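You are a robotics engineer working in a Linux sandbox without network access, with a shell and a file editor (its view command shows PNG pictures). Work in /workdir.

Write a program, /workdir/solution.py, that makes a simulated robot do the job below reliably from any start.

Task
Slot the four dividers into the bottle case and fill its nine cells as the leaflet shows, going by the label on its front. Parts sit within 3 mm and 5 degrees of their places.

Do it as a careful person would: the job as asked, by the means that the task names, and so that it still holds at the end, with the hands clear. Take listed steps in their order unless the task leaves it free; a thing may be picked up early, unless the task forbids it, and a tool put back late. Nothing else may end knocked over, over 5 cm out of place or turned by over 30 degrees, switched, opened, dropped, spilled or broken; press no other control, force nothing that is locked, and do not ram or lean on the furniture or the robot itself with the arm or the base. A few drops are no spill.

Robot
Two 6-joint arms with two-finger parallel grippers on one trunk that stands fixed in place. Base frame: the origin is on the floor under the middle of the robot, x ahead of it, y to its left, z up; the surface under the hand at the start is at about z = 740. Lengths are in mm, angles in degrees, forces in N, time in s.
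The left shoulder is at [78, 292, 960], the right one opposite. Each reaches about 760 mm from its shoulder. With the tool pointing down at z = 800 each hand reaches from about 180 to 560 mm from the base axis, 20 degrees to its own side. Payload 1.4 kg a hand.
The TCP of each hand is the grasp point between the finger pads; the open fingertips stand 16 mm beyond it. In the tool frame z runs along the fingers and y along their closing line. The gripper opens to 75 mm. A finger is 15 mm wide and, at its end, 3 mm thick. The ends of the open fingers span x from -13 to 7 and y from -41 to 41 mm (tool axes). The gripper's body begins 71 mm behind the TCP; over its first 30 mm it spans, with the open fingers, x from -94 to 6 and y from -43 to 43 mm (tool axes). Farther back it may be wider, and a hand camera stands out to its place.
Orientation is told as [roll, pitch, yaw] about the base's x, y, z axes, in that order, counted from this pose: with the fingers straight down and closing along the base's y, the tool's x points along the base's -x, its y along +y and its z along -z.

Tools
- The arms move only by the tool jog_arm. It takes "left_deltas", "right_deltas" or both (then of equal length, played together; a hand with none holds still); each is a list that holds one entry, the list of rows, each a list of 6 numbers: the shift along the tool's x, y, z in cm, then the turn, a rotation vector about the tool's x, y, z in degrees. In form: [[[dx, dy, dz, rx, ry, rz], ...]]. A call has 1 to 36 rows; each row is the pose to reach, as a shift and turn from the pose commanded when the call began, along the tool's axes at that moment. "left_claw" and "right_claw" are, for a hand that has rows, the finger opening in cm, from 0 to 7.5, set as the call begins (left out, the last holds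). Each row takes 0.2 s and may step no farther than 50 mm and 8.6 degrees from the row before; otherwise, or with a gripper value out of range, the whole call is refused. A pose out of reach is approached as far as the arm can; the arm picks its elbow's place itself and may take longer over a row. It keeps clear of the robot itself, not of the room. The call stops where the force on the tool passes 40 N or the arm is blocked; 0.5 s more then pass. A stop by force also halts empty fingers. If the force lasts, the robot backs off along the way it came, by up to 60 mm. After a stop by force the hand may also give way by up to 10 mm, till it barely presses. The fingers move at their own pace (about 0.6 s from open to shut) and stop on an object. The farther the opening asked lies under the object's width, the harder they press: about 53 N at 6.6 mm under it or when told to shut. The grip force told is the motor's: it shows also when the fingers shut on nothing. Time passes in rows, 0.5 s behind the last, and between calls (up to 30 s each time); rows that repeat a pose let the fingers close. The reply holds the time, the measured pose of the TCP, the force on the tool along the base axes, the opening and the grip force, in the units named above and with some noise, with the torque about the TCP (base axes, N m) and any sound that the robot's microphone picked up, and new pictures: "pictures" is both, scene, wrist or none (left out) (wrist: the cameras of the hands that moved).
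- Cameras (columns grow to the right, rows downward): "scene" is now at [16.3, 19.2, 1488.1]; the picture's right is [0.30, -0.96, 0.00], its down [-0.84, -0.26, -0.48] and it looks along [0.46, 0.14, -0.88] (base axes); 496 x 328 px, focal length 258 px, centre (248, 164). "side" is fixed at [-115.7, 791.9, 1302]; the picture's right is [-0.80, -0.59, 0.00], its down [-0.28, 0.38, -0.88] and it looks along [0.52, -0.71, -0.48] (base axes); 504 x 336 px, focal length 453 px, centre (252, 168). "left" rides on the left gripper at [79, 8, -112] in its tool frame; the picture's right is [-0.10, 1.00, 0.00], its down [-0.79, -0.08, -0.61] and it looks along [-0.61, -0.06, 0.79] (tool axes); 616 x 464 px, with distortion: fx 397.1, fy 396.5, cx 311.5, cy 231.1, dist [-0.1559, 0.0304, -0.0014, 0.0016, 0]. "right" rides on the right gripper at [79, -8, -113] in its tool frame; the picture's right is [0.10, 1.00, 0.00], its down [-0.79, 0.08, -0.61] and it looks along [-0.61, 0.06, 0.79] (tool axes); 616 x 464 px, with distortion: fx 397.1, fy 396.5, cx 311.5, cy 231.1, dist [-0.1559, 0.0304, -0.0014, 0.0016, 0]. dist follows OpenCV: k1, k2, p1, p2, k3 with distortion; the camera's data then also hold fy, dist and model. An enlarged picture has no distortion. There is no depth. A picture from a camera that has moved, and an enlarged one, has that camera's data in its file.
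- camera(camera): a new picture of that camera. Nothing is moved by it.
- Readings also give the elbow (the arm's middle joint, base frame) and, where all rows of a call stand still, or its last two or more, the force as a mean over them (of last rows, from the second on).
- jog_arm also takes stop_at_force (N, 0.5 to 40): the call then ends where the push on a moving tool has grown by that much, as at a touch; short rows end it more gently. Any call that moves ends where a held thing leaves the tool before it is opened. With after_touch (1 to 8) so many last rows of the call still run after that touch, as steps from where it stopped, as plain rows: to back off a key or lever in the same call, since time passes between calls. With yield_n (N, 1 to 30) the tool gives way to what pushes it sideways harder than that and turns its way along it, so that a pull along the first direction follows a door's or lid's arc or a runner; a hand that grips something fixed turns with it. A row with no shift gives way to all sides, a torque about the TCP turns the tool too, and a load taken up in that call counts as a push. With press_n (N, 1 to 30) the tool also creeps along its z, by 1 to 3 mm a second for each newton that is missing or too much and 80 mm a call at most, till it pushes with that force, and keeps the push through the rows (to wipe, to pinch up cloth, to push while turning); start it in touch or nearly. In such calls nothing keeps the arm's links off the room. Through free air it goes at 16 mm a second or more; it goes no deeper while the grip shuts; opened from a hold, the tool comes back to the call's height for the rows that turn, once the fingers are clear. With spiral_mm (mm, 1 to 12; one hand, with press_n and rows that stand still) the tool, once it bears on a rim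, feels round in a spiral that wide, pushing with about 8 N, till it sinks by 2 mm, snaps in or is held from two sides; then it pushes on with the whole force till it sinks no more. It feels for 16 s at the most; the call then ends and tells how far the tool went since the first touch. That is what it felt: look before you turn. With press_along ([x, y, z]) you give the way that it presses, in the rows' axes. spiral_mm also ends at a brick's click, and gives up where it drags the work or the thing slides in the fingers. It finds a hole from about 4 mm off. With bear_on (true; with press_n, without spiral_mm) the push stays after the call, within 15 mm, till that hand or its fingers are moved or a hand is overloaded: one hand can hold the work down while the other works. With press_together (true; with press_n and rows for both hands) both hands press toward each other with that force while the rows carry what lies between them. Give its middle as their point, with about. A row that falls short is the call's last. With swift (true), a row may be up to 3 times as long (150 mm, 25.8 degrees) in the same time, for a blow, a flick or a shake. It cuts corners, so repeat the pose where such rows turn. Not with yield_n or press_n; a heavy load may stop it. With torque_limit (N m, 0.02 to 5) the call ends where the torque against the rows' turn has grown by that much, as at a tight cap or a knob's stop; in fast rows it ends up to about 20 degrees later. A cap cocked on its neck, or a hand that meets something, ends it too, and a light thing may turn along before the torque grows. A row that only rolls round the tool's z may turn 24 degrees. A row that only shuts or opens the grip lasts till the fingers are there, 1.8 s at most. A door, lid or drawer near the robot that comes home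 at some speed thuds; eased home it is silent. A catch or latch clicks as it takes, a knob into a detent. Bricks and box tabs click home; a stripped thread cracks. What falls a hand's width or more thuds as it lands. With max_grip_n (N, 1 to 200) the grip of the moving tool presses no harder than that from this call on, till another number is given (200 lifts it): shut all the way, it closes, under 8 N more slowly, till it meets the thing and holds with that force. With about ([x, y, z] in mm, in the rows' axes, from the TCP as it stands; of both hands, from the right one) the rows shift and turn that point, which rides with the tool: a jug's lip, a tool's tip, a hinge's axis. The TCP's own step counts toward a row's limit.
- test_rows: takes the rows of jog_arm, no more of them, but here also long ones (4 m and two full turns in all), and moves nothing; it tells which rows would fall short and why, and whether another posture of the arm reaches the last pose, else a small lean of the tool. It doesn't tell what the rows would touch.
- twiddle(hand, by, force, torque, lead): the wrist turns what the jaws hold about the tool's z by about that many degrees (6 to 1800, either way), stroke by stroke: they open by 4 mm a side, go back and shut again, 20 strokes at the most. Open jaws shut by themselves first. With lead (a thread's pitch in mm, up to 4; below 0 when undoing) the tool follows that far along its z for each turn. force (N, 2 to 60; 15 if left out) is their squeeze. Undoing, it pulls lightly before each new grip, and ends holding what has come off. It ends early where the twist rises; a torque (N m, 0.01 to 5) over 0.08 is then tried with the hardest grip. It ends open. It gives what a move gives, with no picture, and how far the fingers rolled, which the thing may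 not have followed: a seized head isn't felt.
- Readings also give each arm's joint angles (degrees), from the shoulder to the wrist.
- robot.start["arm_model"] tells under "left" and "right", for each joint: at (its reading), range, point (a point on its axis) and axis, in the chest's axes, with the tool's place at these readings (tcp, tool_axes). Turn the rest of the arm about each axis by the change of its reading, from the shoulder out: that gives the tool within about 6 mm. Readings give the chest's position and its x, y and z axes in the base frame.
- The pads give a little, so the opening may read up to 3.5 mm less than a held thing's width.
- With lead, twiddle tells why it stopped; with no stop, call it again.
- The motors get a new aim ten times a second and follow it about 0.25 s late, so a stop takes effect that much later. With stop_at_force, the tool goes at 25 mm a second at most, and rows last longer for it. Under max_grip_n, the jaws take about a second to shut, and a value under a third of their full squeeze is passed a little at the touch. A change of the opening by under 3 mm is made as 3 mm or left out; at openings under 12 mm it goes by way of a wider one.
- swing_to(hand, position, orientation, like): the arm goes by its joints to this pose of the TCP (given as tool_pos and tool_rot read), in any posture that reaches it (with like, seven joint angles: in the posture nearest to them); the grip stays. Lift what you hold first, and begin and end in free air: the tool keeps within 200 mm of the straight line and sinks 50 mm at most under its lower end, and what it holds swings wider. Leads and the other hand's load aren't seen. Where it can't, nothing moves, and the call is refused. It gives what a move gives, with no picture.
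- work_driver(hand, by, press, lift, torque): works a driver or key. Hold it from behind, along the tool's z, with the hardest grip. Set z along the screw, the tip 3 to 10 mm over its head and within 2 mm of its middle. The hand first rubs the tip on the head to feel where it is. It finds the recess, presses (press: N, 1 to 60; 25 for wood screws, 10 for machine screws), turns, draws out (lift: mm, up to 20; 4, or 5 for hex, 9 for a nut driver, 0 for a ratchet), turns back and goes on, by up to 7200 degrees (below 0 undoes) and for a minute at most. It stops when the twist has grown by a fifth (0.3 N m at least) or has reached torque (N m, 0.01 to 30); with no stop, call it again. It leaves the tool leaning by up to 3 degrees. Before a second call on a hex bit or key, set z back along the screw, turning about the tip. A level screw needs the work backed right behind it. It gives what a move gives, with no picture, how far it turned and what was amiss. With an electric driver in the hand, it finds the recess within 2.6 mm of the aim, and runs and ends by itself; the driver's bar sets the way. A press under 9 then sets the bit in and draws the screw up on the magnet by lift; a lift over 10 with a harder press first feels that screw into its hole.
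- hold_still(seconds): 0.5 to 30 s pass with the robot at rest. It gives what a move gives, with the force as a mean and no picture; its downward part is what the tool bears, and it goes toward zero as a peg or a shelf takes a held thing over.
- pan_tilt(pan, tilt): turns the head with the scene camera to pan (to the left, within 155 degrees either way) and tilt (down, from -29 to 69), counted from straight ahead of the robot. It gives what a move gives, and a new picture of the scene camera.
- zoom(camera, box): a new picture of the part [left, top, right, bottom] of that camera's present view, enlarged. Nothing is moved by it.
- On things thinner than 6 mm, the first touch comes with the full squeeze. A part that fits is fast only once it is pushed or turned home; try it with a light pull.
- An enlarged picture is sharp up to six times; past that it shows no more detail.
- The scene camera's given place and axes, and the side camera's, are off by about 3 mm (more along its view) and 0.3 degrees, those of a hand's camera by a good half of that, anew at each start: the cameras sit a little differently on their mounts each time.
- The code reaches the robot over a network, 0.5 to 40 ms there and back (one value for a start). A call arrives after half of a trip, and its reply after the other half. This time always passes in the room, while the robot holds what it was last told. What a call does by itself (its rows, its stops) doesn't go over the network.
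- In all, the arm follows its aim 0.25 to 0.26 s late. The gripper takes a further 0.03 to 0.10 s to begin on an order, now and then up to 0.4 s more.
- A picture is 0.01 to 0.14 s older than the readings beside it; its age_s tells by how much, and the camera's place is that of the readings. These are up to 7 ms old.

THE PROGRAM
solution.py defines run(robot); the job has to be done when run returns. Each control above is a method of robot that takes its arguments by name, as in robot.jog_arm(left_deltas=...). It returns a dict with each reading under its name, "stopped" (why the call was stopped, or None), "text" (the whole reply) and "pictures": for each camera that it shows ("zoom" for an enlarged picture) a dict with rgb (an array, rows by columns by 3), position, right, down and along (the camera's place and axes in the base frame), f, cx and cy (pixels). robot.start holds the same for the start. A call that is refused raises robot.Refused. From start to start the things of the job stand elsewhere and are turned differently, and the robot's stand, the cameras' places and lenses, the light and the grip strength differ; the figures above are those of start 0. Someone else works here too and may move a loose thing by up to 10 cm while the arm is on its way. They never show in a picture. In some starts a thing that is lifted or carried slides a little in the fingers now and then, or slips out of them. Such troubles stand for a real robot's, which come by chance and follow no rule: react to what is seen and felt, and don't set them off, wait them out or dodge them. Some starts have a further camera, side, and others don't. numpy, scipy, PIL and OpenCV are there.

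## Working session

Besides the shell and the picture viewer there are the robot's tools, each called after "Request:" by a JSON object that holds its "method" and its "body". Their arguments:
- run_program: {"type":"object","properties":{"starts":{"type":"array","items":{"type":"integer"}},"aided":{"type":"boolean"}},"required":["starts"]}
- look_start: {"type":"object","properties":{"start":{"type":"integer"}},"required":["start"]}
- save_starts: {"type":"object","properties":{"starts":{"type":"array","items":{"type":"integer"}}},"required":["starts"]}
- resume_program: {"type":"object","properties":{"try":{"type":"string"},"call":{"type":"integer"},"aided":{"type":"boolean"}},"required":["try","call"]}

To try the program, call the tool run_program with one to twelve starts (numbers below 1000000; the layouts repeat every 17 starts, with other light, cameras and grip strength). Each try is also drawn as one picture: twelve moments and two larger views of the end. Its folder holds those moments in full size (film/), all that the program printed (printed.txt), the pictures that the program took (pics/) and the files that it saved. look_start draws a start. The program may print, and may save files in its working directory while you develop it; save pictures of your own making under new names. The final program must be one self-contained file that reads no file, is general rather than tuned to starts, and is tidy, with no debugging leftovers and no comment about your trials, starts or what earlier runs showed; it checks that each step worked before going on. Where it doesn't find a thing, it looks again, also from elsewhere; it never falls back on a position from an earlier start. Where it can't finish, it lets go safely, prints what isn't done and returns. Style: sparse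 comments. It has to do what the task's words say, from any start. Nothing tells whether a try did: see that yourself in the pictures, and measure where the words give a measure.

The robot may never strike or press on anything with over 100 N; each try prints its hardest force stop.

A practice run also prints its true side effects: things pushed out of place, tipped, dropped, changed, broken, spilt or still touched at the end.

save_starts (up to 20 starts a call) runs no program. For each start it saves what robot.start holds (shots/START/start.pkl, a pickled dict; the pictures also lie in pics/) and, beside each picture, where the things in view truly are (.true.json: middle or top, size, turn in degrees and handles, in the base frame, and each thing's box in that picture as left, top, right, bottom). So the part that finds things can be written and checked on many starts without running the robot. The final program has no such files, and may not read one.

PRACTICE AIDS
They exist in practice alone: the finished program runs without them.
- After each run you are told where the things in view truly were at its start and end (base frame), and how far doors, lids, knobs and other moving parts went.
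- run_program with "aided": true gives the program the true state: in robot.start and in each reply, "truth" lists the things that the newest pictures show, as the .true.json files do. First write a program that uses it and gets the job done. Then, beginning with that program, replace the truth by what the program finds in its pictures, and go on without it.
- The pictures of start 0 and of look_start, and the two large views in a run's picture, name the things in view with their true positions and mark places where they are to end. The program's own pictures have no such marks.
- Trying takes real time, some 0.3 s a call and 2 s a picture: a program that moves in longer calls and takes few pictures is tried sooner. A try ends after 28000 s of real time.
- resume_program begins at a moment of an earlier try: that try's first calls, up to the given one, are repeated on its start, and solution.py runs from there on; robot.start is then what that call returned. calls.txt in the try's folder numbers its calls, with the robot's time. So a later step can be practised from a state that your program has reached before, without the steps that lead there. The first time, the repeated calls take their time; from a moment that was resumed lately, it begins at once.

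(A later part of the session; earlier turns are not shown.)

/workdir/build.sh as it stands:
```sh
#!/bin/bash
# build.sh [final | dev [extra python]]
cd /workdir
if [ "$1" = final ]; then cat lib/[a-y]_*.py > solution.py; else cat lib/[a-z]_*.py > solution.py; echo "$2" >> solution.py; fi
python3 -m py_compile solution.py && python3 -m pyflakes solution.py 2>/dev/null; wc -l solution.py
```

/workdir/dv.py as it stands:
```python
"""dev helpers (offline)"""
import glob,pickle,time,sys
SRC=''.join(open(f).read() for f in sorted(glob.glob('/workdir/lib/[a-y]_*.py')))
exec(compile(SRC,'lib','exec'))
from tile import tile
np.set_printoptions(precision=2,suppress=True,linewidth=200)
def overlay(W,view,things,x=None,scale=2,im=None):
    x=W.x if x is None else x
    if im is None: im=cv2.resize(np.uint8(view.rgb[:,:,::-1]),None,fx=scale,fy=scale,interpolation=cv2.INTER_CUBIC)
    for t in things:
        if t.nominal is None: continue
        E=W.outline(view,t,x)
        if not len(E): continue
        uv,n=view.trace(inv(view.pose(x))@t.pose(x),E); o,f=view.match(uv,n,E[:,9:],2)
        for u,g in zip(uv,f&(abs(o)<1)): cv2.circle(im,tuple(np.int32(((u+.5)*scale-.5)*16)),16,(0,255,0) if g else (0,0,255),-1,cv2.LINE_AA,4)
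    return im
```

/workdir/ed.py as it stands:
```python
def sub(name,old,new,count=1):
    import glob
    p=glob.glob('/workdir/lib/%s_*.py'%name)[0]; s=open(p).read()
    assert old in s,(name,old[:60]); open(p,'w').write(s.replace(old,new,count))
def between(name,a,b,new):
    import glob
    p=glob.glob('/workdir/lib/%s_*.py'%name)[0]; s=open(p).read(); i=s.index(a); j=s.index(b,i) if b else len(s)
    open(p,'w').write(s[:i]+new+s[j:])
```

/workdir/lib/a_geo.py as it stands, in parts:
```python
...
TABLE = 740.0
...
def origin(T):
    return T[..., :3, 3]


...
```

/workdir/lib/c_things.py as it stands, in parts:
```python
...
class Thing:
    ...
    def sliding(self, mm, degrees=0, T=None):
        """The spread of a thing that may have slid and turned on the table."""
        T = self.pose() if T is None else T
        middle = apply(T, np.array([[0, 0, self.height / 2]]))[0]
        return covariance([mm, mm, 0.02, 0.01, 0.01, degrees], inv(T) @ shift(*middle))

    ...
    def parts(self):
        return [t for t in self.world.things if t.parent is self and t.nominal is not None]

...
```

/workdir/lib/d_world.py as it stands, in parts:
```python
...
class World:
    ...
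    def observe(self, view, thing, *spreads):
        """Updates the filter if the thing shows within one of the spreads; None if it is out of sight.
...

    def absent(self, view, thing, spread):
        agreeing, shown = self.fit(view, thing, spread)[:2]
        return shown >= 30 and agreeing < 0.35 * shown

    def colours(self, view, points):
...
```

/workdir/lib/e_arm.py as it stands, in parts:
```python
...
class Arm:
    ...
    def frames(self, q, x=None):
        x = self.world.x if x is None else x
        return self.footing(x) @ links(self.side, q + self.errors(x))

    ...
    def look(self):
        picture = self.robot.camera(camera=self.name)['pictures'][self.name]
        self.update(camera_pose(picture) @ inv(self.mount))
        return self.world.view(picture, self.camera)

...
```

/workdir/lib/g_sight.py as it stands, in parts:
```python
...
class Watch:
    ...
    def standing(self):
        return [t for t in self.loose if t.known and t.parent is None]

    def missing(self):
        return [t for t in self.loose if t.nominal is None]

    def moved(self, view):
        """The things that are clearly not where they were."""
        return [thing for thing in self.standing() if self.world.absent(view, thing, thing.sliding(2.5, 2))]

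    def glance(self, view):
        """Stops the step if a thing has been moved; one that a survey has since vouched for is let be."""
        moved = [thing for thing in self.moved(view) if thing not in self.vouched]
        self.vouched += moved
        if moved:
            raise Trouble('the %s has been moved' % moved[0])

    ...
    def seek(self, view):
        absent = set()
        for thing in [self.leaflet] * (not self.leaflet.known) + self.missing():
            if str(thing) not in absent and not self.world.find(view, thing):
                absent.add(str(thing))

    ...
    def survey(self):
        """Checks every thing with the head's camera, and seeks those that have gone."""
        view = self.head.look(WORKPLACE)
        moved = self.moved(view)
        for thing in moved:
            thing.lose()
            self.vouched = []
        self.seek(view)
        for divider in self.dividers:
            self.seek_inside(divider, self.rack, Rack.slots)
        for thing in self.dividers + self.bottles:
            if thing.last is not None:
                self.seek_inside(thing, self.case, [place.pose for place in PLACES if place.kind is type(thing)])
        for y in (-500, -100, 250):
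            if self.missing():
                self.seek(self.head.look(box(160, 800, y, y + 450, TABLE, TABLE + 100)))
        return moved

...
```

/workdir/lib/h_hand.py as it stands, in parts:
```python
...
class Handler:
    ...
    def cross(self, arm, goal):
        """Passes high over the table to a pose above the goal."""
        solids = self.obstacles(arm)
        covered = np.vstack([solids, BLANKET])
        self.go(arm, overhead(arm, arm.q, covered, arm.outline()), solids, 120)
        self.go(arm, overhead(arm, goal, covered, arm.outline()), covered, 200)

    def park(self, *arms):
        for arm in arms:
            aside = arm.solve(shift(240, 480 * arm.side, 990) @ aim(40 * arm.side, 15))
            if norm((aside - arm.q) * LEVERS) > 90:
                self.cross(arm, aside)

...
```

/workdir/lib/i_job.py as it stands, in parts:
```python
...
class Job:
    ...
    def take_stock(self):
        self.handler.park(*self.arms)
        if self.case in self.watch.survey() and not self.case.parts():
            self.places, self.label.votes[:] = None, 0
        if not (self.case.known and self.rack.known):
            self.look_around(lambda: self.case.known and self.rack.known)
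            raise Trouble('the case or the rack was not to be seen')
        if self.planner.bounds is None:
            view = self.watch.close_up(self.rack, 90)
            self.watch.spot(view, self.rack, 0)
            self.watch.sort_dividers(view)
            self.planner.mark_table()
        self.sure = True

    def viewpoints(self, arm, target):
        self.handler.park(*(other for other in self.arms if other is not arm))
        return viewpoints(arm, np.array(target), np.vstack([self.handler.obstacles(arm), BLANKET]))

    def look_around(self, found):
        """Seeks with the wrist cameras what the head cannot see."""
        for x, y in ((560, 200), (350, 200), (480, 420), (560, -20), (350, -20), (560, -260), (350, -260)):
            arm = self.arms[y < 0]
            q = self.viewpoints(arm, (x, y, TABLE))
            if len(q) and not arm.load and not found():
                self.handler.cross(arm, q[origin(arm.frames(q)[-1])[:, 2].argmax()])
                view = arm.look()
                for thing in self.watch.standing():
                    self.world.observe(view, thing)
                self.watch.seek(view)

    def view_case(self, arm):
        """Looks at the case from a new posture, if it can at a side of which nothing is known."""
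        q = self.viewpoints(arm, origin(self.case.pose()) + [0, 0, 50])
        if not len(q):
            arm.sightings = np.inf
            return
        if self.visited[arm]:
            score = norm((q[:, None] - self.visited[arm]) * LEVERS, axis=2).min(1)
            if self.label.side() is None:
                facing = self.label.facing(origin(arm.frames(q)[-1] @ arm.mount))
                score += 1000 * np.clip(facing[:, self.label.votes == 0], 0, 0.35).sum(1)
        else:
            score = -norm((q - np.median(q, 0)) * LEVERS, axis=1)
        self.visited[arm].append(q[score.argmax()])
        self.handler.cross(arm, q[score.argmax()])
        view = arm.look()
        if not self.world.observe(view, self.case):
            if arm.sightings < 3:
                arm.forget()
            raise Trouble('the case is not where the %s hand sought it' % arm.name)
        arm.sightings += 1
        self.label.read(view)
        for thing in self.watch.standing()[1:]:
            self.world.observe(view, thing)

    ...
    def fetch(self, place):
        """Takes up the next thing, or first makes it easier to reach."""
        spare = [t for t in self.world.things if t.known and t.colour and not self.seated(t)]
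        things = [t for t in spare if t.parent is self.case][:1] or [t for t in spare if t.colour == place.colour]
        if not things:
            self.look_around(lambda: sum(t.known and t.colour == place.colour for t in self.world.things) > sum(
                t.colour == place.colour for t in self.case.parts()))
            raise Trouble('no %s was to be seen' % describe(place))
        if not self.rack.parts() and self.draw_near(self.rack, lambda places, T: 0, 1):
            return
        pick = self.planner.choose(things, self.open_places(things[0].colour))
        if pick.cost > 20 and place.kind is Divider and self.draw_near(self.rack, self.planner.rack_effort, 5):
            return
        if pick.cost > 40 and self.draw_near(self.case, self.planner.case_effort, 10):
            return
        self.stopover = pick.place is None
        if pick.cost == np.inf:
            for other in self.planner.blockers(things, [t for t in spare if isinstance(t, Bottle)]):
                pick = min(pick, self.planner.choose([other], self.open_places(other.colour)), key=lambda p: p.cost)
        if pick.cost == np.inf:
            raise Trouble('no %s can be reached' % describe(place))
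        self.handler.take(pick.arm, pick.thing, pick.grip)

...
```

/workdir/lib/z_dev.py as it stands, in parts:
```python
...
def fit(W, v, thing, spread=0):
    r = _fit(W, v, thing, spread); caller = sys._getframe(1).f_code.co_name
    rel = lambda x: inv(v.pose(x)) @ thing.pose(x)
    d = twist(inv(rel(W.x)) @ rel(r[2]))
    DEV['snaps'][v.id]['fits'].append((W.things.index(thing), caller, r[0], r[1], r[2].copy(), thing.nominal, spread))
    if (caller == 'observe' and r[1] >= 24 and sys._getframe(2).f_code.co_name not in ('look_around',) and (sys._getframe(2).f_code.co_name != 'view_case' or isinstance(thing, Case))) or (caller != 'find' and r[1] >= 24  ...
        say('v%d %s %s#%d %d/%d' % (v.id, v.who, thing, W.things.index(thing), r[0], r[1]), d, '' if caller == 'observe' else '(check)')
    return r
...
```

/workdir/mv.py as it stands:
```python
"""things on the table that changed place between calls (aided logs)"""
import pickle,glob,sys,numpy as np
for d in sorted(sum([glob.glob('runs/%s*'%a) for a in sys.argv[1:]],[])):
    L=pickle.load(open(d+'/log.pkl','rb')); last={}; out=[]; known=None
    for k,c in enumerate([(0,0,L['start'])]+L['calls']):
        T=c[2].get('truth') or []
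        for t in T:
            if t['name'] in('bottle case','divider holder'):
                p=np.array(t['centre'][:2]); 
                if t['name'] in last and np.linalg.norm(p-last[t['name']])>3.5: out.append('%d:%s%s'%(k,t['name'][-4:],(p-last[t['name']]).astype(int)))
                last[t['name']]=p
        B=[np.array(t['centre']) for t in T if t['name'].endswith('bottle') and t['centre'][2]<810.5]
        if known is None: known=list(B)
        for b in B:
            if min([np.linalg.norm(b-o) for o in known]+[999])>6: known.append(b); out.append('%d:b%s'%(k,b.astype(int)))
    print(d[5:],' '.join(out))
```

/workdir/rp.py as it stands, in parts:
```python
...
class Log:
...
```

View /workdir/pics/a.png

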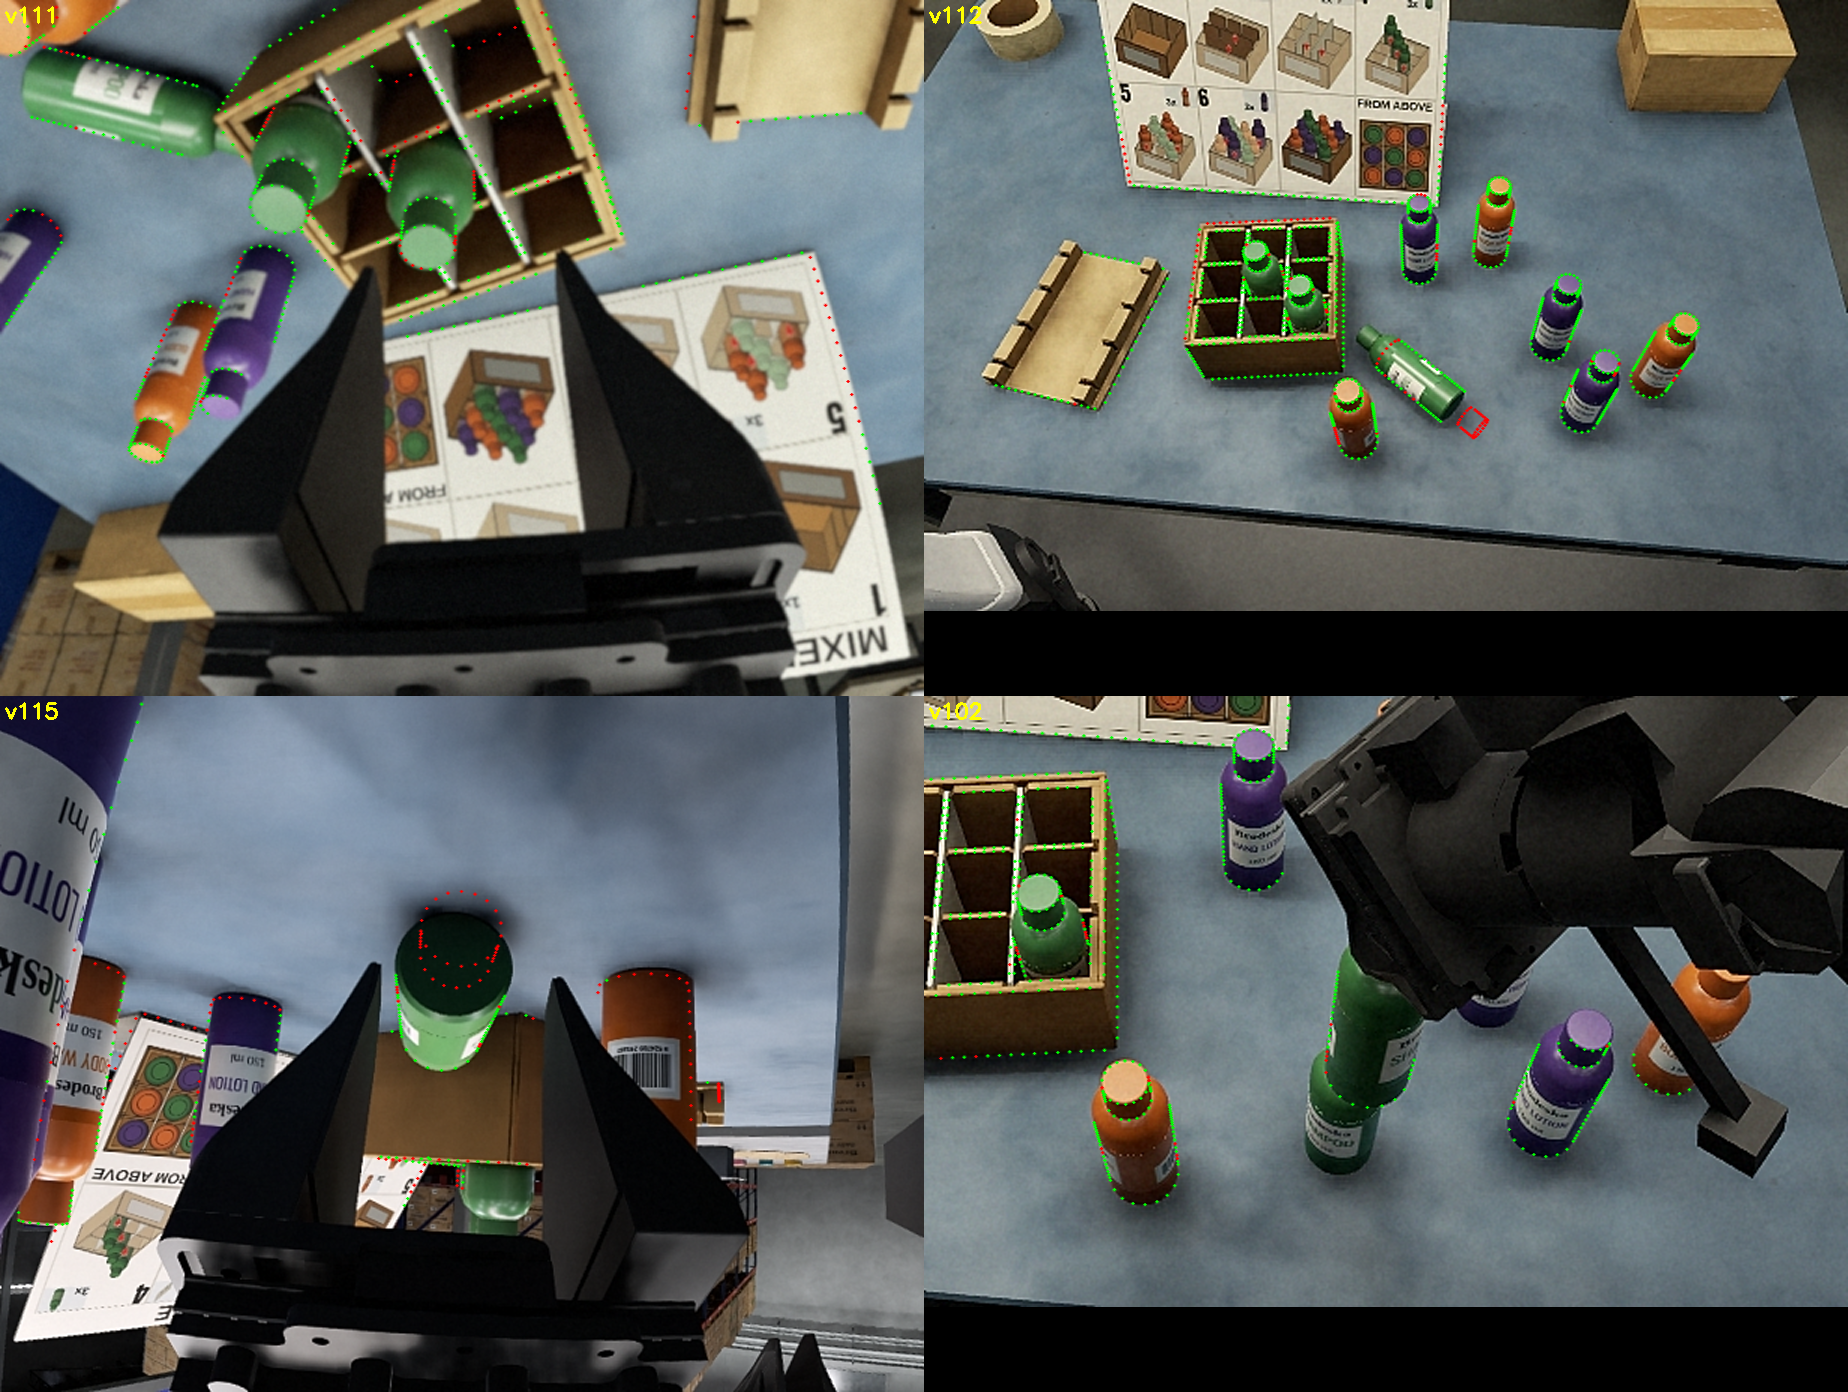

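```bash
cd /workdir && export OMP_NUM_THREADS=1 && cat > e33.py <<'EOF'
from ed import *
sub('d','''    def absent(self, view, thing, spread):
        agreeing, shown = self.fit(view, thing, spread)[:2]
        return shown >= 30 and agreeing < 0.35 * shown
''','''    def absent(self, view, thing, spread, share=0.35):
        agreeing, shown = self.fit(view, thing, spread)[:2]
        return shown >= 30 and agreeing < share * shown
''')
sub('g','''    def moved(self, view):
        """The things that are clearly not where they were."""
        return [thing for thing in self.standing() if self.world.absent(view, thing, thing.sliding(2.5, 2))]
''','''    def moved(self, view, share):
        """The things of whose outline less than this share is where it was."""
        return [thing for thing in self.standing() if self.world.absent(view, thing, thing.sliding(2.5, 2), share)]
''')
sub('g','self.moved(view) if thing not in','self.moved(view, 0.35) if thing not in')
sub('g','moved = self.moved(view)\n','moved = self.moved(view, 0.6)\n')
sub('i','''        if not (self.case.known and self.rack.known):
            self.look_around(lambda: self.case.known and self.rack.known)
            raise Trouble''','''        self.look_around()
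        if not (self.case.known and self.rack.known):
            raise Trouble''')
between('i','    def look_around(self, found):','    def view_case(','''    def look_around(self):
        """Seeks with the wrist cameras what the head cannot see."""
        for x, y in ((560, 200), (350, 200), (480, 420), (560, -20), (350, -20), (560, -260), (350, -260)):
            arm = self.arms[y < 0]
            q = self.viewpoints(arm, (x, y, TABLE)) if self.watch.missing() and not arm.load else []
            if len(q):
                heights = origin(arm.frames(q)[-1])[:, 2]
                self.handler.cross(arm, q[(heights + 10 * self.planner.whim * self.world.random.random(len(q))).argmax()])
                view = arm.look()
                for thing in self.watch.standing():
                    self.world.observe(view, thing)
                self.watch.seek(view)
        self.handler.park(*self.arms)

''')
sub('i','''            self.look_around(lambda: sum(t.known and t.colour == place.colour for t in self.world.things) > sum(
                t.colour == place.colour for t in self.case.parts()))
''','')
EOF
python3 e33.py && sed -n 30,75p lib/i_job.py
```

```text
        return [place for place in self.places or PLACES if colour in (None, place.colour)
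                and not any(fills(part, place) for part in self.case.parts())]

    def seated(self, thing):
        return thing.parent is self.case and any(fills(thing, place) for place in self.places)

    def take_stock(self):
        self.handler.park(*self.arms)
        if self.case in self.watch.survey() and not self.case.parts():
            self.places, self.label.votes[:] = None, 0
        self.look_around()
        if not (self.case.known and self.rack.known):
            raise Trouble('the case or the rack was not to be seen')
        if self.planner.bounds is None:
            view = self.watch.close_up(self.rack, 90)
            self.watch.spot(view, self.rack, 0)
            self.watch.sort_dividers(view)
            self.planner.mark_table()
        self.sure = True

    def viewpoints(self, arm, target):
        self.handler.park(*(other for other in self.arms if other is not arm))
        return viewpoints(arm, np.array(target), np.vstack([self.handler.obstacles(arm), BLANKET]))

    def look_around(self):
        """Seeks with the wrist cameras what the head cannot see."""
        for x, y in ((560, 200), (350, 200), (480, 420), (560, -20), (350, -20), (560, -260), (350, -260)):
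            arm = self.arms[y < 0]
            q = self.viewpoints(arm, (x, y, TABLE)) if self.watch.missing() and not arm.load else []
            if len(q):
                heights = origin(arm.frames(q)[-1])[:, 2]
                self.handler.cross(arm, q[(heights + 10 * self.planner.whim * self.world.random.random(len(q))).argmax()])
                view = arm.look()
                for thing in self.watch.standing():
                    self.world.observe(view, thing)
                self.watch.seek(view)
        self.handler.park(*self.arms)

    def view_case(self, arm):
        """Looks at the case from a new posture, if it can at a side of which nothing is known."""
        q = self.viewpoints(arm, origin(self.case.pose()) + [0, 0, 50])
        if not len(q):
            arm.sightings = np.inf
            return
        if self.visited[arm]:
            score = norm((q[:, None] - self.visited[arm]) * LEVERS, axis=2).min(1)
```

```bash
cd /workdir && export OMP_NUM_THREADS=1 && cat > e34.py <<'EOF'
from ed import *
sub('i','''                heights = origin(arm.frames(q)[-1])[:, 2]
                self.handler.cross(arm, q[(heights + 10 * self.planner.whim * self.world.random.random(len(q))).argmax()])
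''','''                score = origin(arm.frames(q)[-1])[:, 2] + 10 * self.planner.whim * self.world.random.random(len(q))
                self.handler.cross(arm, q[score.argmax()])
''')
EOF
python3 e34.py && ./build.sh dev "DEV['blind']=[9]; DEV['shove']={(9,False):'bottle',(8,True):'case'}; DEV['stop']=lambda j: len(j.open_places())<=6"
```

```text
1892 solution.py
```

Request:
{"method": "run_program", "body": {"starts": [68,57], "aided": true}}

```text
start 68: the program ran to its end; ended at 497 s after 287 calls; force stops 0; side effects: none; picture: runs/019_start68/film.png
truly, at the start (base frame, mm): bottle case middle [434.0, 213.0, 783.0], turned 98.0 degrees; divider middle [324.0, 456.0, 785.0], turned -99.0 degrees; divider middle [373.0, 448.0, 785.0], turned -99.0 degrees; divider middle [423.0, 441.0, 785.0], turned -99.0 degrees; divider middle [472.0, 433.0, 785.0], turned -99.0 degrees; body wash bottle middle [285.0, 96.0, 808.0], turned 175.0 degrees; shampoo bottle middle [314.0, -21.0, 808.0], turned -136.0 degrees; hand lotion bottle middle [336.0, -145.0, 808.0], turned -142.0 degrees; shampoo bottle middle [421.0, -31.0, 808.0], turned -116.0 degrees; hand lotion bottle middle [421.0, -112.0, 808.0], turned -100.0 degrees; body wash bottle middle [384.0, -225.0, 808.0], turned -91.0 degrees; hand lotion bottle middle [512.0, 49.0, 808.0], turned -73.0 degrees; body wash bottle middle [544.0, -38.0, 808.0], turned -86.0 degrees; shampoo bottle middle [615.0, -115.0, 808.0], turned -47.0 degrees; divider holder middle [398.0, 444.0, 754.0], turned -99.0 degrees; leaflet middle [709.0, 244.0, 873.0], turned -90.0 degrees
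truly, at the end (base frame, mm): bottle case middle [430.0, 215.0, 783.0], turned 99.0 degrees; divider middle [406.0, 212.0, 783.0], turned 99.0 degrees; divider middle [453.0, 219.0, 783.0], turned 99.0 degrees; divider middle [426.0, 239.0, 783.0], turned -171.0 degrees; divider middle [433.0, 192.0, 783.0], turned -171.0 degrees; body wash bottle middle [285.0, 96.0, 808.0], turned 175.0 degrees; shampoo bottle middle [389.0, 162.0, 812.0], turned -107.0 degrees; hand lotion bottle middle [336.0, -145.0, 808.0], turned -142.0 degrees; shampoo bottle middle [469.0, 271.0, 812.0], turned -77.0 degrees; hand lotion bottle middle [421.0, -112.0, 808.0], turned -100.0 degrees; body wash bottle middle [384.0, -225.0, 808.0], turned -91.0 degrees; hand lotion bottle middle [512.0, 49.0, 808.0], turned -73.0 degrees; body wash bottle middle [544.0, -38.0, 808.0], turned -86.0 degrees; shampoo bottle middle [428.0, 217.0, 812.0], turned -8.0 degrees; divider holder middle [398.0, 444.0, 754.0], turned -99.0 degrees
 287  497.4  filled 7 calls 287 pics 90 real 580 cpu 43
SHOVE green bottle [-47.  33.   0.]
Trouble: the green bottle has been moved
SHOVE case [  6. -45.   0.]
Trouble: the green bottle has left the hand

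start 57: the program ran to its end; ended at 612 s after 355 calls; force stops 0; side effects: none; picture: runs/019_start57/film.png
truly, at the start (base frame, mm): bottle case middle [483.0, 25.0, 783.0], turned -177.0 degrees; divider middle [391.0, 290.0, 785.0], turned -80.0 degrees; divider middle [441.0, 299.0, 785.0], turned -80.0 degrees; divider middle [490.0, 308.0, 785.0], turned -80.0 degrees; divider middle [539.0, 317.0, 785.0], turned -80.0 degrees; body wash bottle middle [248.0, -153.0, 808.0], turned 179.0 degrees; shampoo bottle middle [303.0, -225.0, 808.0], turned 26.0 degrees; hand lotion bottle middle [294.0, -361.0, 808.0], turned -97.0 degrees; shampoo bottle middle [319.0, -132.0, 808.0], turned -75.0 degrees; hand lotion bottle middle [402.0, -266.0, 808.0], turned -93.0 degrees; body wash bottle middle [442.0, -355.0, 808.0], turned -81.0 degrees; hand lotion bottle middle [502.0, -166.0, 808.0], turned -83.0 degrees; body wash bottle middle [574.0, -238.0, 808.0], turned -66.0 degrees; shampoo bottle middle [502.0, -271.0, 808.0], turned 27.0 degrees; divider holder middle [465.0, 304.0, 754.0], turned -80.0 degrees
truly, at the end (base frame, mm): bottle case middle [447.0, 49.0, 783.0], turned -177.0 degrees; divider middle [446.0, 73.0, 783.0], turned 3.0 degrees; divider middle [448.0, 25.0, 783.0], turned 3.0 degrees; divider middle [422.0, 48.0, 783.0], turned -87.0 degrees; divider middle [471.0, 50.0, 783.0], turned -87.0 degrees; body wash bottle middle [248.0, -153.0, 808.0], turned 179.0 degrees; shampoo bottle middle [497.0, 3.0, 812.0], turned 49.0 degrees; hand lotion bottle middle [294.0, -361.0, 808.0], turned -97.0 degrees; shampoo bottle middle [395.0, 96.0, 812.0], turned -52.0 degrees; hand lotion bottle middle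 [402.0, -266.0, 808.0], turned -93.0 degrees; body wash bottle middle [442.0, -355.0, 808.0], turned -81.0 degrees; hand lotion bottle middle [502.0, -166.0, 808.0], turned -83.0 degrees; body wash bottle middle [574.0, -238.0, 808.0], turned -66.0 degrees; shampoo bottle middle [447.0, 48.0, 812.0], turned 70.0 degrees; divider holder middle [465.0, 304.0, 754.0], turned -80.0 degrees
 355  612.4  filled 7 calls 355 pics 115 real 717 cpu 55
Trouble: the brown divider does not go in
SHOVE green bottle [-79.  30.   0.]
Trouble: the green bottle has been moved
SHOVE case [ 3. 77.  0.]
Trouble: the case has been moved
```

```bash
cd /workdir && export OMP_NUM_THREADS=1 && grep -A28 "SHOVE case" runs/019_start68/log.txt | cut -c1-170; python3 mv.py 019; echo; grep -n "does not go in" -B62 -A40 runs/019_start57/log.txt | cut -c1-170 | cut -d- -f2-
```

```text
 205  355.6 SHOVE case [429.5  218.15 739.91] -> [435.07 173.3  739.91]
 205  355.6 INSERT left green bottle case seat [48.2 48.2  4. ] tilt 15
 209  364.1   v68 head case#0 74/193 [ 0.79 -3.17 -0.01 -0.    0.   -4.09] (check)
 210  364.1   v69 left case#0 7/59 [-1.94  5.63 -0.14  0.03  0.02  1.6 ] 
 210  364.1   v69 left case#0 41/50 [ 1.04 45.12 -0.18  0.03  0.03 -4.17] 
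 210  364.1   v69 left green bottle#7 51/61 [-1.54  0.06 -0.38  0.19  0.52 -0.  ] 
 212  368.7   line left miss [-0.34 -0.91 -2.17] F [9.1, -2.9, 0.2] w 24.1 offset [-1.52  0.27 93.82]
 213  368.7   v70 left case#0 61/61 [ 3.    0.62  0.12  0.01 -0.11 -0.  ] 
 213  368.7   v70 left green bottle#7 53/61 [-0.69  0.28 -0.13  0.13  0.22 -0.01] 
 214  368.7   v71 head case#0 184/184 [ 1.02 -0.05 -0.   -0.01 -0.01 -0.05] 
 214  368.7   v71 head green bottle#7 50/64 [ 0.22 -0.65  0.75 -0.47 -0.19 -0.  ] 
 214  368.7   v71 head green bottle#7 52/64 [-1.24 -0.61  1.88 -0.6   0.25 -0.  ] 
 215  370.7   line left miss [-0.89  0.21  1.21] F [-1.5, -1.9, 0.9] w 24.1 offset [-0.17  0.32 89.71]
 216  372.4   line left miss [0.79 0.07 1.21] F [0.5, -0.5, 1.8] w 24.1 offset [ 1.2  -1.01 83.73]
 217  374.0   line left miss [-0.02  0.61 -0.59] F [-1.8, 0.9, 0.5] w 24.1 offset [ 0.41  0.67 81.91]
 218  375.9   line left miss [0.13 0.06 0.89] F [7.7, -1.0, 0.0] w 24.1 offset [ 0.16  0.02 66.89]
 219  377.8   line left miss [0.17 0.05 1.07] F [-0.1, 0.2, 1.7] w 24.1 offset [ 0.17 -0.11 38.57]
 220  379.8   line left miss [0.48 0.19 0.79] F [-0.1, -0.1, 1.7] w 24.1 offset [ 0.97 -0.46  9.8 ]
 221  381.5   line left miss [-0.4  -0.36  1.66] F [0.6, 1.2, 3.7] w 24.1 offset [-0.9   0.25 -0.35]
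 224  386.2 v72 left case#0 75/75 [ 0.86 -0.49  0.25 -0.04 -0.06 -0.02] 
 224  386.2 v72 left green bottle#7 44/55 [-0.18  1.46  0.14  0.19 -0.23  0.  ] 
 226  389.5 v73 head case#0 185/185 [-0.38  0.26 -0.02  0.01 -0.01  0.08] 
 226  389.5 v73 head green bottle#7 52/57 [-0.36  1.1  -0.01  0.07  0.    0.  ] 
 226  389.5 TAKE right green bottle#8 tilt 40 at [ 615. -113.  740.]
 230  396.7   v75 right green bottle#8 58/62 [-0.41  0.18  1.34  0.04 -0.18  0.03] 
 231  399.3   line right miss [-0.04 -0.87  0.86] F [-9.2, -3.6, -0.1] w 44.1 
 232  401.4   line right miss [ 0.4  -0.92 -0.99] F [-11.6, -5.1, -0.7] w 44.1 
 234  405.3   line right miss [ -4.24  -0.15 -10.12] F [-0.2, -0.7, -6.0] w 24.1 
 235  406.8   line right miss [-2.02  0.34 -3.4 ] F [3.3, 0.8, -4.0] w 24.1 
019_start57 56:case[-25  20] 57:case[-3  4]
019_start68 243:b[293 -25 809]

  24   48.8 PREPARE 
  25   48.8   v11 head case#0 212/243 [-0.05  0.06 -0.04  0.02  0.    0.04] 
  27   52.8   v12 right case#0 170/204 [ 1.06  2.11  1.21  0.22 -0.15  0.05] 
  29   56.3   v13 right case#0 176/201 [ 2.67  2.96  1.19  0.2  -0.06 -0.17] 
  31   61.3   v14 right case#0 182/217 [ 0.12  0.87  0.26  0.14 -0.01 -0.03] 
  33   65.1   v15 right case#0 179/191 [-0.11  0.48  0.52  0.04 -0.05  0.04] 
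  35   67.9   v16 right case#0 183/222 [ 0.38  0.51 -0.03  0.03 -0.03  0.01] 
  38   76.3   v17 left case#0 191/213 [-0.73  0.81 -0.1   0.01  0.03  0.01] 
  40   79.2   v18 left case#0 186/214 [ 0.22 -0.23  0.03 -0.    0.03  0.02] 
  42   82.5   v19 left case#0 164/213 [-0.34 -2.93 -0.46 -0.13  0.1  -0.11] 
  44   87.2   v20 left case#0 184/222 [ 0.06  1.19  0.3   0.07 -0.04  0.08] 
  46   92.6   v21 left case#0 174/234 [ 0.26  0.59 -0.18  0.04  0.02  0.04] 
  46   92.6   SLIDE case left by [-30.64  25.71   0.  ]
  50  100.0     v23 left case#0 204/223 [-1.45 -0.01  0.52 -0.11 -0.06  0.03] 
  52  102.7     v24 left case#0 181/196 [-1.81  1.4  -0.47 -0.04  0.09 -0.01] 
  53  104.5     line left miss [-1.83  0.85 -0.45] F [-0.3, -1.2, 2.6] w 30.3 
  54  106.7     line left miss [ 0.04 -0.63 -0.67] F [-0.5, -1.3, 3.1] w 30.3 
  56  111.1     line left miss [ 2.68 -2.77  1.14] F [6.5, -5.1, 0.1] w 8.5 
  57  112.8     line left miss [ 3.06 -2.25  1.15] F [7.0, -6.2, -0.4] w 8.5 
  61  117.4     v25 left case#0 166/200 [ 0.15 -2.1   1.94 -0.21 -0.21 -0.11] 
  61  117.4     -> [-0.34  0.53 -0.  ]
  61  117.4   -> (array([-4.,  0.,  3., -9.]), [('left', array([ 0.34,  0.78,  1.24, -2.57,  1.37,  1.65]), array([-10.07,   9.93,   9.54,  -0.04,  -0.85,  -0.13])), (
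  61  117.4 TAKE left brown divider#3 tilt 10 at [386. 299. 746.]
  67  126.7   v27 left rack#1 202/207 [-2.63 -1.34  1.25  0.08 -0.03  0.15] 
  67  126.7   v27 left brown divider#3 44/44 [ 0.44 -0.13  0.09 -0.1   0.   -0.03] 
  69  129.4   v28 left rack#1 244/260 [-0.65 -0.94  0.84  0.01  0.02 -0.03] 
  69  129.4   v28 left brown divider#3 85/85 [ 0.17 -0.27  0.08 -0.19  0.    0.05] 
  70  131.3   line left miss [0.22 0.67 0.81] F [1.0, 0.5, 2.7] w 26.5 
  71  133.4   line left miss [1.19 2.05 0.81] F [-0.2, 1.3, 3.5] w 26.5 
  73  137.3   line left miss [ 1.92 -0.8  -0.31] F [-0.9, 1.1, -2.7] w 2.0 
  73  137.3   -> width 2.0
  73  137.3 INSERT left brown divider case seat [ 0.  24.1  4. ] tilt 10
  77  143.9   v30 left case#0 168/173 [ 1.06 -1.31  0.1  -0.03 -0.02  0.  ] 
  77  143.9   v30 left brown divider#3 19/37 [ 0.53  0.09  0.73  0.08 -0.01  0.07] 
  79  148.3   line left miss [-0.77  0.86 -2.11] F [6.2, -5.5, 0.7] w 2.0 offset [-0.84  1.   93.87]
  80  148.3   v31 left case#0 129/130 [-1.06 -0.32  0.71 -0.09  0.01  0.09] 
  80  148.3   v31 left brown divider#3 23/37 [ 0.33  0.03 -0.34  0.04 -0.13  0.01] 
  81  148.3   v32 head case#0 171/189 [ 1.54 -0.7   0.07  0.01 -0.01  0.09] 
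  81  148.3   v32 head brown divider#3 25/25 [ 2.27 -0.26 -2.95  0.08 -0.96  0.07] 
  82  150.2   line left miss [1.28 0.1  0.65] F [-9.0, 4.3, -2.1] w 2.0 offset [ 1.96  0.53 91.75]
  83  151.9   line left miss [ 0.94 -0.71  1.7 ] F [0.1, -1.9, 2.7] w 2.0 offset [ 1.13 -0.64 86.73]
  84  153.4   line left miss [-0.05 -0.38  0.45] F [8.0, -4.2, 1.2] w 2.0 offset [-0.34 -0.78 85.42]
  85  155.6   line left miss [-0.91  0.86  8.98] F [8.2, -4.4, 10.8] w 2.0 offset [-1.1   0.59 74.94]
  86  157.6   line left miss [-0.47  0.32  0.65] F [-9.2, 6.4, -2.7] w 2.0 offset [ -0.7    0.04 108.62]
  87  159.3   line left miss [-0.41 -0.47 -0.15] F [9.1, -4.7, 2.1] w 2.0 offset [-0.54 -0.64 95.84]
  88  159.3   v33 left case#0 145/148 [-0.6   0.72  0.27 -0.04 -0.04 -0.15] 
  88  159.3   v33 left brown divider#3 24/37 [-1.65  0.19  1.14  0.11  1.2   0.02] 
  89  159.3   v34 head case#0 174/193 [ 0.65 -0.92  0.01  0.01  0.    0.11] 
  89  159.3   v34 head brown divider#3 26/26 [ 1.35 -0.27 -3.22  0.01  0.03  0.04] 
  90  161.5   line left miss [ 0.61 -0.23 -2.69] F [10.2, -5.2, 1.6] w 2.0 offset [ 0.02 -0.23 88.22]
  91  163.2   line left miss [ 0.35  0.22 -0.21] F [9.7, -5.0, 1.5] w 2.0 offset [ 0.3   0.09 84.79]
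  92  165.3   line left miss [-0.69  0.25  7.96] F [8.5, -3.3, 9.5] w 2.0 offset [-0.46  0.39 73.99]
  93  167.2   line left miss [-1.61  0.75 -3.57] F [-7.8, 4.6, -3.2] w 2.0 offset [ -2.02   1.15 104.36]
  94  169.0   line left miss [-0.01 -0.07  0.48] F [-1.2, 0.3, 2.9] w 2.0 offset [-0.13  0.05 96.46]
  95  169.0   v35 left case#0 131/133 [-1.01 -0.15 -0.13 -0.02  0.01 -0.1 ] 
  95  169.0   v35 left brown divider#3 25/37 [-2.26  0.08  1.73 -0.01  1.33 -0.09] 
  96  169.0   v36 head case#0 171/192 [0.79 0.01 0.01 0.   0.   0.1 ] 
  96  169.0   v36 head brown divider#3 23/25 [-0.51 -0.01  0.08  0.07  1.13 -0.02] 
  97  171.5   line left miss [ 0.78  1.6  -1.8 ] F [10.0, -4.5, 1.4] w 2.0 offset [ 0.24  1.69 89.09]
  98  173.1   line left miss [-0.39 -0.48  0.13] F [8.8, -5.5, 1.7] w 2.0 offset [-0.64 -0.39 85.09]
  99  175.2   line left miss [0.11 0.33 9.56] F [7.2, -3.7, 10.7] w 2.0 offset [ 0.8   0.14 75.68]
 100  177.1   line left miss [-0.52  1.55 -0.88] F [-9.9, 4.7, -2.9] w 2.0 offset [ -0.71   1.91 107.08]
78: 100  177.1   TROUBLE the brown divider does not go in
 100  177.1 TAKE_STOCK 
 103  182.9   -> [('case', [448.0, 56.0, 740.0]), ('rack', [458.0, 315.0, 740.0]), ('green bottle', [495.0, -264.0, 740.0]), ('green bottle', [296.0, -218.0, 740.0]), 
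 103  182.9 INSERT left brown divider rack seat [  0. -75.   6.] tilt 13
 107  189.9   v39 left rack#1 162/167 [ 0.32  1.3   0.61  0.11 -0.01  0.1 ] 
 107  189.9   v39 left brown divider#3 37/38 [-2.83 -0.21  0.13 -0.22  1.42  0.02] 
 109  194.7   line left miss [-0.16  0.29 -0.67] F [-0.3, 1.3, 3.4] w 2.0 offset [-0.5  -0.03 39.3 ]
 110  194.7   v40 left rack#1 173/187 [ 0.52  0.03  0.45  0.1  -0.01 -0.07] 
 110  194.7   v40 left brown divider#3 31/38 [-0.44  0.07  0.29 -0.01  0.2  -0.01] 
 111  194.7   v41 head rack#1 84/99 [1.28 1.18 0.05 0.01 0.   0.05] 
 111  194.7   v41 head brown divider#3 37/39 [-3.46  0.11  1.49  0.01  2.14 -0.06] 
 112  196.8   line left miss [ 0.35 -2.02 -0.73] F [0.2, -0.7, 3.2] w 2.0 offset [ 2.17  0.01 34.29]
 113  198.3   line left miss [ 0.37 -0.13  0.02] F [0.9, -1.1, 2.5] w 2.0 offset [ 0.16  0.4  29.02]
 114  200.4   line left miss [0.32 0.54 1.49] F [0.4, 0.2, 1.7] w 2.0 offset [-0.5   0.62 11.49]
 115  202.4   line left miss [0.15 0.37 2.1 ] F [0.1, 0.7, 4.1] w 2.0 offset [-0.34  0.14  0.1 ]
 117  206.2 TAKE left brown divider#3 tilt 5 at [385. 300. 746.]
 121  210.0   v43 left rack#1 214/226 [-1.73 -0.33  1.25  0.12 -0.05 -0.17] 
 121  210.0   v43 left brown divider#3 44/46 [ 0.   -0.23  0.01  0.08  0.01  0.13] 
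 123  212.9   v44 left rack#1 234/255 [0.23 0.27 0.49 0.03 0.05 0.05] 
 123  212.9   v44 left brown divider#3 83/85 [-0.06 -0.24  0.01 -0.35  0.01  0.06] 
 124  215.0   line left miss [-0.44  1.08 -0.08] F [-1.0, 1.1, 3.2] w 26.2 
 125  217.1   line left miss [ 0.06  0.12 -0.62] F [-0.6, 1.7, 3.0] w 26.2 
 127  220.9   line left miss [-0.46 -0.17 -0.82] F [-0.6, 1.7, -3.4] w 2.0 
 127  220.9   -> width 2.0
 127  220.9 INSERT left brown divider case seat [ 0.  24.1  4. ] tilt 5
 131  227.5   v46 left case#0 126/130 [-1.29  0.07 -0.12 -0.01  0.02 -0.09] 
 131  227.5   v46 left brown divider#3 26/37 [ 1.2   0.12  0.9   0.09 -0.14  0.03] 
 133  231.9   line left miss [-0.4   0.1  -1.88] F [8.9, -6.2, 0.7] w 2.0 offset [-1.08  0.37 94.04]
 134  231.9   v47 left case#0 147/147 [-0.19  0.52  0.42 -0.05 -0.    0.09] 
 134  231.9   v47 left brown divider#3 21/37 [ 0.18 -0.05 -0.08  0.   -0.09  0.02] 
 135  231.9   v48 head case#0 177/197 [ 1.1  -0.66  0.06  0.   -0.    0.05] 
 135  231.9   v48 head brown divider#3 26/26 [ 1.65 -0.22 -3.12  0.07 -0.74  0.07] 
 136  233.7   line left miss [-0.11  0.03 -1.22] F [-10.0, 4.7, -3.4] w 2.0 offset [-0.06  0.13 89.78]
 137  235.2   line left miss [-0.28  0.3  -0.94] F [10.6, -7.3, 2.1] w 2.0 offset [-0.26  0.28 84.07]
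 138  237.3   line left miss [-0.09  0.26 -2.28] F [1.6, -1.7, 3.3] w 2.0 offset [-0.06  0.23 63.73]
 139  239.2   line left miss [-0.24  0.26  2.35] F [0.5, 0.6, 2.3] w 2.0 offset [-0.24  0.06 39.85]
 140  241.2   line left miss [-1.9   1.26 -1.27] F [-7.8, 4.2, 1.2] w 2.0 offset [-2.08  1.36  7.7 ]
 141  242.9   line left miss [-1.5   0.85  2.15] F [-2.9, 2.4, 3.4] w 2.0 offset [-1.86  1.15  0.09]
 144  246.7 v49 left case#0 107/109 [-3.27  1.33  0.83 -0.06 -0.01 -0.35] 
 144  246.7 v49 left brown divider#3 85/85 [ 0.04 -2.36  0.04 -1.67 -0.    0.25] 
 147  252.6 v50 head case#0 195/195 [ 0.5  -0.55 -0.05  0.01 -0.    0.11] 
```

```bash
cd /workdir && export OMP_NUM_THREADS=1 && cat > t27.py <<'EOF'
from rp import *
G=Log(sys.argv[1]); a,b=map(int,sys.argv[2:4])
for k in range(a,b):
    c=G.L['calls'][k-1]; T=c[2].get('truth') or []
    cs=[t for t in T if t['name']=='bottle case']; d=[t for t in T if t['name']=='divider' and t['centre'][2]>790]
    if cs and d:
        y=np.radians(cs[0]['yaw']); R=np.array([[np.cos(y),np.sin(y)],[-np.sin(y),np.cos(y)]])
        print(k,c[0],cs[0]['centre'],cs[0]['yaw'],{u:v for u,v in d[0].items() if u not in('name','box','size')},(R@(np.array(d[0]['centre'][:2])-cs[0]['centre'][:2])).round(1))
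EOF
python3 t27.py 019_start57 77 101; python3 t27.py 019_start57 131 142; python3 rp.py 019_start57 31 32 35 36
```

```text
77 camera [455.0, 48.0, 783.0] -177.0 {'centre': [406.0, 82.0, 952.0], 'yaw': 3.0, 'tilt': 0, 'foot_top_z': [912.0, 991.0]} [ 47.2 -36.5]
78 jog_arm [455.0, 48.0, 783.0] -177.0 {'centre': [452.0, 70.0, 890.0], 'yaw': 3.0, 'tilt': 0, 'foot_top_z': [850.0, 929.0]} [  1.8 -22.1]
79 jog_arm [455.0, 48.0, 783.0] -177.0 {'centre': [454.0, 73.0, 875.0], 'yaw': 3.0, 'tilt': 0, 'foot_top_z': [836.0, 914.0]} [ -0.3 -25. ]
80 camera [455.0, 48.0, 783.0] -177.0 {'centre': [454.0, 73.0, 875.0], 'yaw': 3.0, 'tilt': 0, 'foot_top_z': [836.0, 914.0]} [ -0.3 -25. ]
81 zoom [455.0, 48.0, 783.0] -177.0 {'centre': [454.0, 73.0, 875.0], 'yaw': 3.0, 'tilt': 0, 'foot_top_z': [836.0, 914.0]} [ -0.3 -25. ]
82 jog_arm [455.0, 48.0, 783.0] -177.0 {'centre': [453.0, 72.0, 877.0], 'yaw': 3.0, 'tilt': 1, 'foot_top_z': [837.0, 917.0]} [  0.7 -24.1]
83 jog_arm [455.0, 48.0, 783.0] -177.0 {'centre': [453.0, 71.0, 872.0], 'yaw': 3.0, 'tilt': 1, 'foot_top_z': [832.0, 912.0]} [  0.8 -23.1]
84 jog_arm [455.0, 48.0, 783.0] -177.0 {'centre': [452.0, 71.0, 870.0], 'yaw': 3.0, 'tilt': 1, 'foot_top_z': [830.0, 911.0]} [  1.8 -23.1]
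85 jog_arm [455.0, 48.0, 783.0] -177.0 {'centre': [450.0, 71.0, 861.0], 'yaw': 3.0, 'tilt': 3, 'foot_top_z': [819.0, 904.0]} [  3.8 -23.2]
86 jog_arm [455.0, 48.0, 783.0] -177.0 {'centre': [450.0, 71.0, 893.0], 'yaw': 3.0, 'tilt': 3, 'foot_top_z': [851.0, 936.0]} [  3.8 -23.2]
87 jog_arm [455.0, 48.0, 783.0] -177.0 {'centre': [451.0, 71.0, 880.0], 'yaw': 3.0, 'tilt': 3, 'foot_top_z': [838.0, 923.0]} [  2.8 -23.2]
88 camera [455.0, 48.0, 783.0] -177.0 {'centre': [451.0, 71.0, 880.0], 'yaw': 3.0, 'tilt': 3, 'foot_top_z': [838.0, 923.0]} [  2.8 -23.2]
89 zoom [455.0, 48.0, 783.0] -177.0 {'centre': [451.0, 71.0, 880.0], 'yaw': 3.0, 'tilt': 3, 'foot_top_z': [838.0, 923.0]} [  2.8 -23.2]
90 jog_arm [455.0, 48.0, 783.0] -177.0 {'centre': [451.0, 72.0, 875.0], 'yaw': 3.0, 'tilt': 2, 'foot_top_z': [833.0, 916.0]} [  2.7 -24.2]
91 jog_arm [455.0, 48.0, 783.0] -177.0 {'centre': [451.0, 72.0, 871.0], 'yaw': 3.0, 'tilt': 1, 'foot_top_z': [830.0, 912.0]} [  2.7 -24.2]
92 jog_arm [455.0, 48.0, 783.0] -177.0 {'centre': [450.0, 72.0, 861.0], 'yaw': 3.0, 'tilt': 2, 'foot_top_z': [819.0, 904.0]} [  3.7 -24.2]
93 jog_arm [455.0, 48.0, 783.0] -177.0 {'centre': [448.0, 73.0, 891.0], 'yaw': 3.0, 'tilt': 3, 'foot_top_z': [848.0, 934.0]} [  5.7 -25.3]
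94 jog_arm [455.0, 48.0, 783.0] -177.0 {'centre': [450.0, 72.0, 883.0], 'yaw': 3.0, 'tilt': 3, 'foot_top_z': [840.0, 926.0]} [  3.7 -24.2]
95 camera [455.0, 48.0, 783.0] -177.0 {'centre': [450.0, 72.0, 883.0], 'yaw': 3.0, 'tilt': 3, 'foot_top_z': [840.0, 926.0]} [  3.7 -24.2]
96 zoom [455.0, 48.0, 783.0] -177.0 {'centre': [450.0, 72.0, 883.0], 'yaw': 3.0, 'tilt': 3, 'foot_top_z': [840.0, 926.0]} [  3.7 -24.2]
97 jog_arm [455.0, 48.0, 783.0] -177.0 {'centre': [451.0, 73.0, 873.0], 'yaw': 3.0, 'tilt': 1, 'foot_top_z': [833.0, 913.0]} [  2.7 -25.2]
98 jog_arm [455.0, 48.0, 783.0] -177.0 {'centre': [450.0, 71.0, 869.0], 'yaw': 3.0, 'tilt': 1, 'foot_top_z': [829.0, 909.0]} [  3.8 -23.2]
99 jog_arm [454.0, 48.0, 783.0] -177.0 {'centre': [450.0, 72.0, 861.0], 'yaw': 3.0, 'tilt': 3, 'foot_top_z': [819.0, 904.0]} [  2.7 -24.2]
100 jog_arm [454.0, 48.0, 783.0] -177.0 {'centre': [448.0, 73.0, 891.0], 'yaw': 3.0, 'tilt': 4, 'foot_top_z': [848.0, 935.0]} [  4.7 -25.3]
131 camera [454.0, 48.0, 783.0] -177.0 {'centre': [447.0, 68.0, 952.0], 'yaw': 3.0, 'tilt': 6, 'foot_top_z': [907.0, 997.0]} [  5.9 -20.3]
132 jog_arm [454.0, 48.0, 783.0] -177.0 {'centre': [452.0, 70.0, 886.0], 'yaw': 3.0, 'tilt': 0, 'foot_top_z': [847.0, 926.0]} [  0.8 -22.1]
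133 jog_arm [454.0, 48.0, 783.0] -177.0 {'centre': [452.0, 72.0, 874.0], 'yaw': 3.0, 'tilt': 1, 'foot_top_z': [835.0, 914.0]} [  0.7 -24.1]
134 camera [454.0, 48.0, 783.0] -177.0 {'centre': [452.0, 72.0, 874.0], 'yaw': 3.0, 'tilt': 1, 'foot_top_z': [835.0, 914.0]} [  0.7 -24.1]
135 zoom [454.0, 48.0, 783.0] -177.0 {'centre': [452.0, 72.0, 874.0], 'yaw': 3.0, 'tilt': 1, 'foot_top_z': [835.0, 914.0]} [  0.7 -24.1]
136 jog_arm [454.0, 48.0, 783.0] -177.0 {'centre': [452.0, 72.0, 875.0], 'yaw': 3.0, 'tilt': 1, 'foot_top_z': [834.0, 915.0]} [  0.7 -24.1]
137 jog_arm [454.0, 48.0, 783.0] -177.0 {'centre': [451.0, 72.0, 868.0], 'yaw': 3.0, 'tilt': 1, 'foot_top_z': [828.0, 908.0]} [  1.7 -24.1]
138 jog_arm [453.0, 48.0, 783.0] -177.0 {'centre': [452.0, 72.0, 849.0], 'yaw': 3.0, 'tilt': 1, 'foot_top_z': [808.0, 889.0]} [ -0.3 -24. ]
139 jog_arm [452.0, 48.0, 783.0] -177.0 {'centre': [451.0, 72.0, 824.0], 'yaw': 3.0, 'tilt': 1, 'foot_top_z': [784.0, 864.0]} [ -0.3 -24. ]
140 jog_arm [451.0, 49.0, 783.0] -177.0 {'centre': [450.0, 73.0, 792.0], 'yaw': 3.0, 'tilt': 1, 'foot_top_z': [751.0, 832.0]} [ -0.3 -24. ]
```

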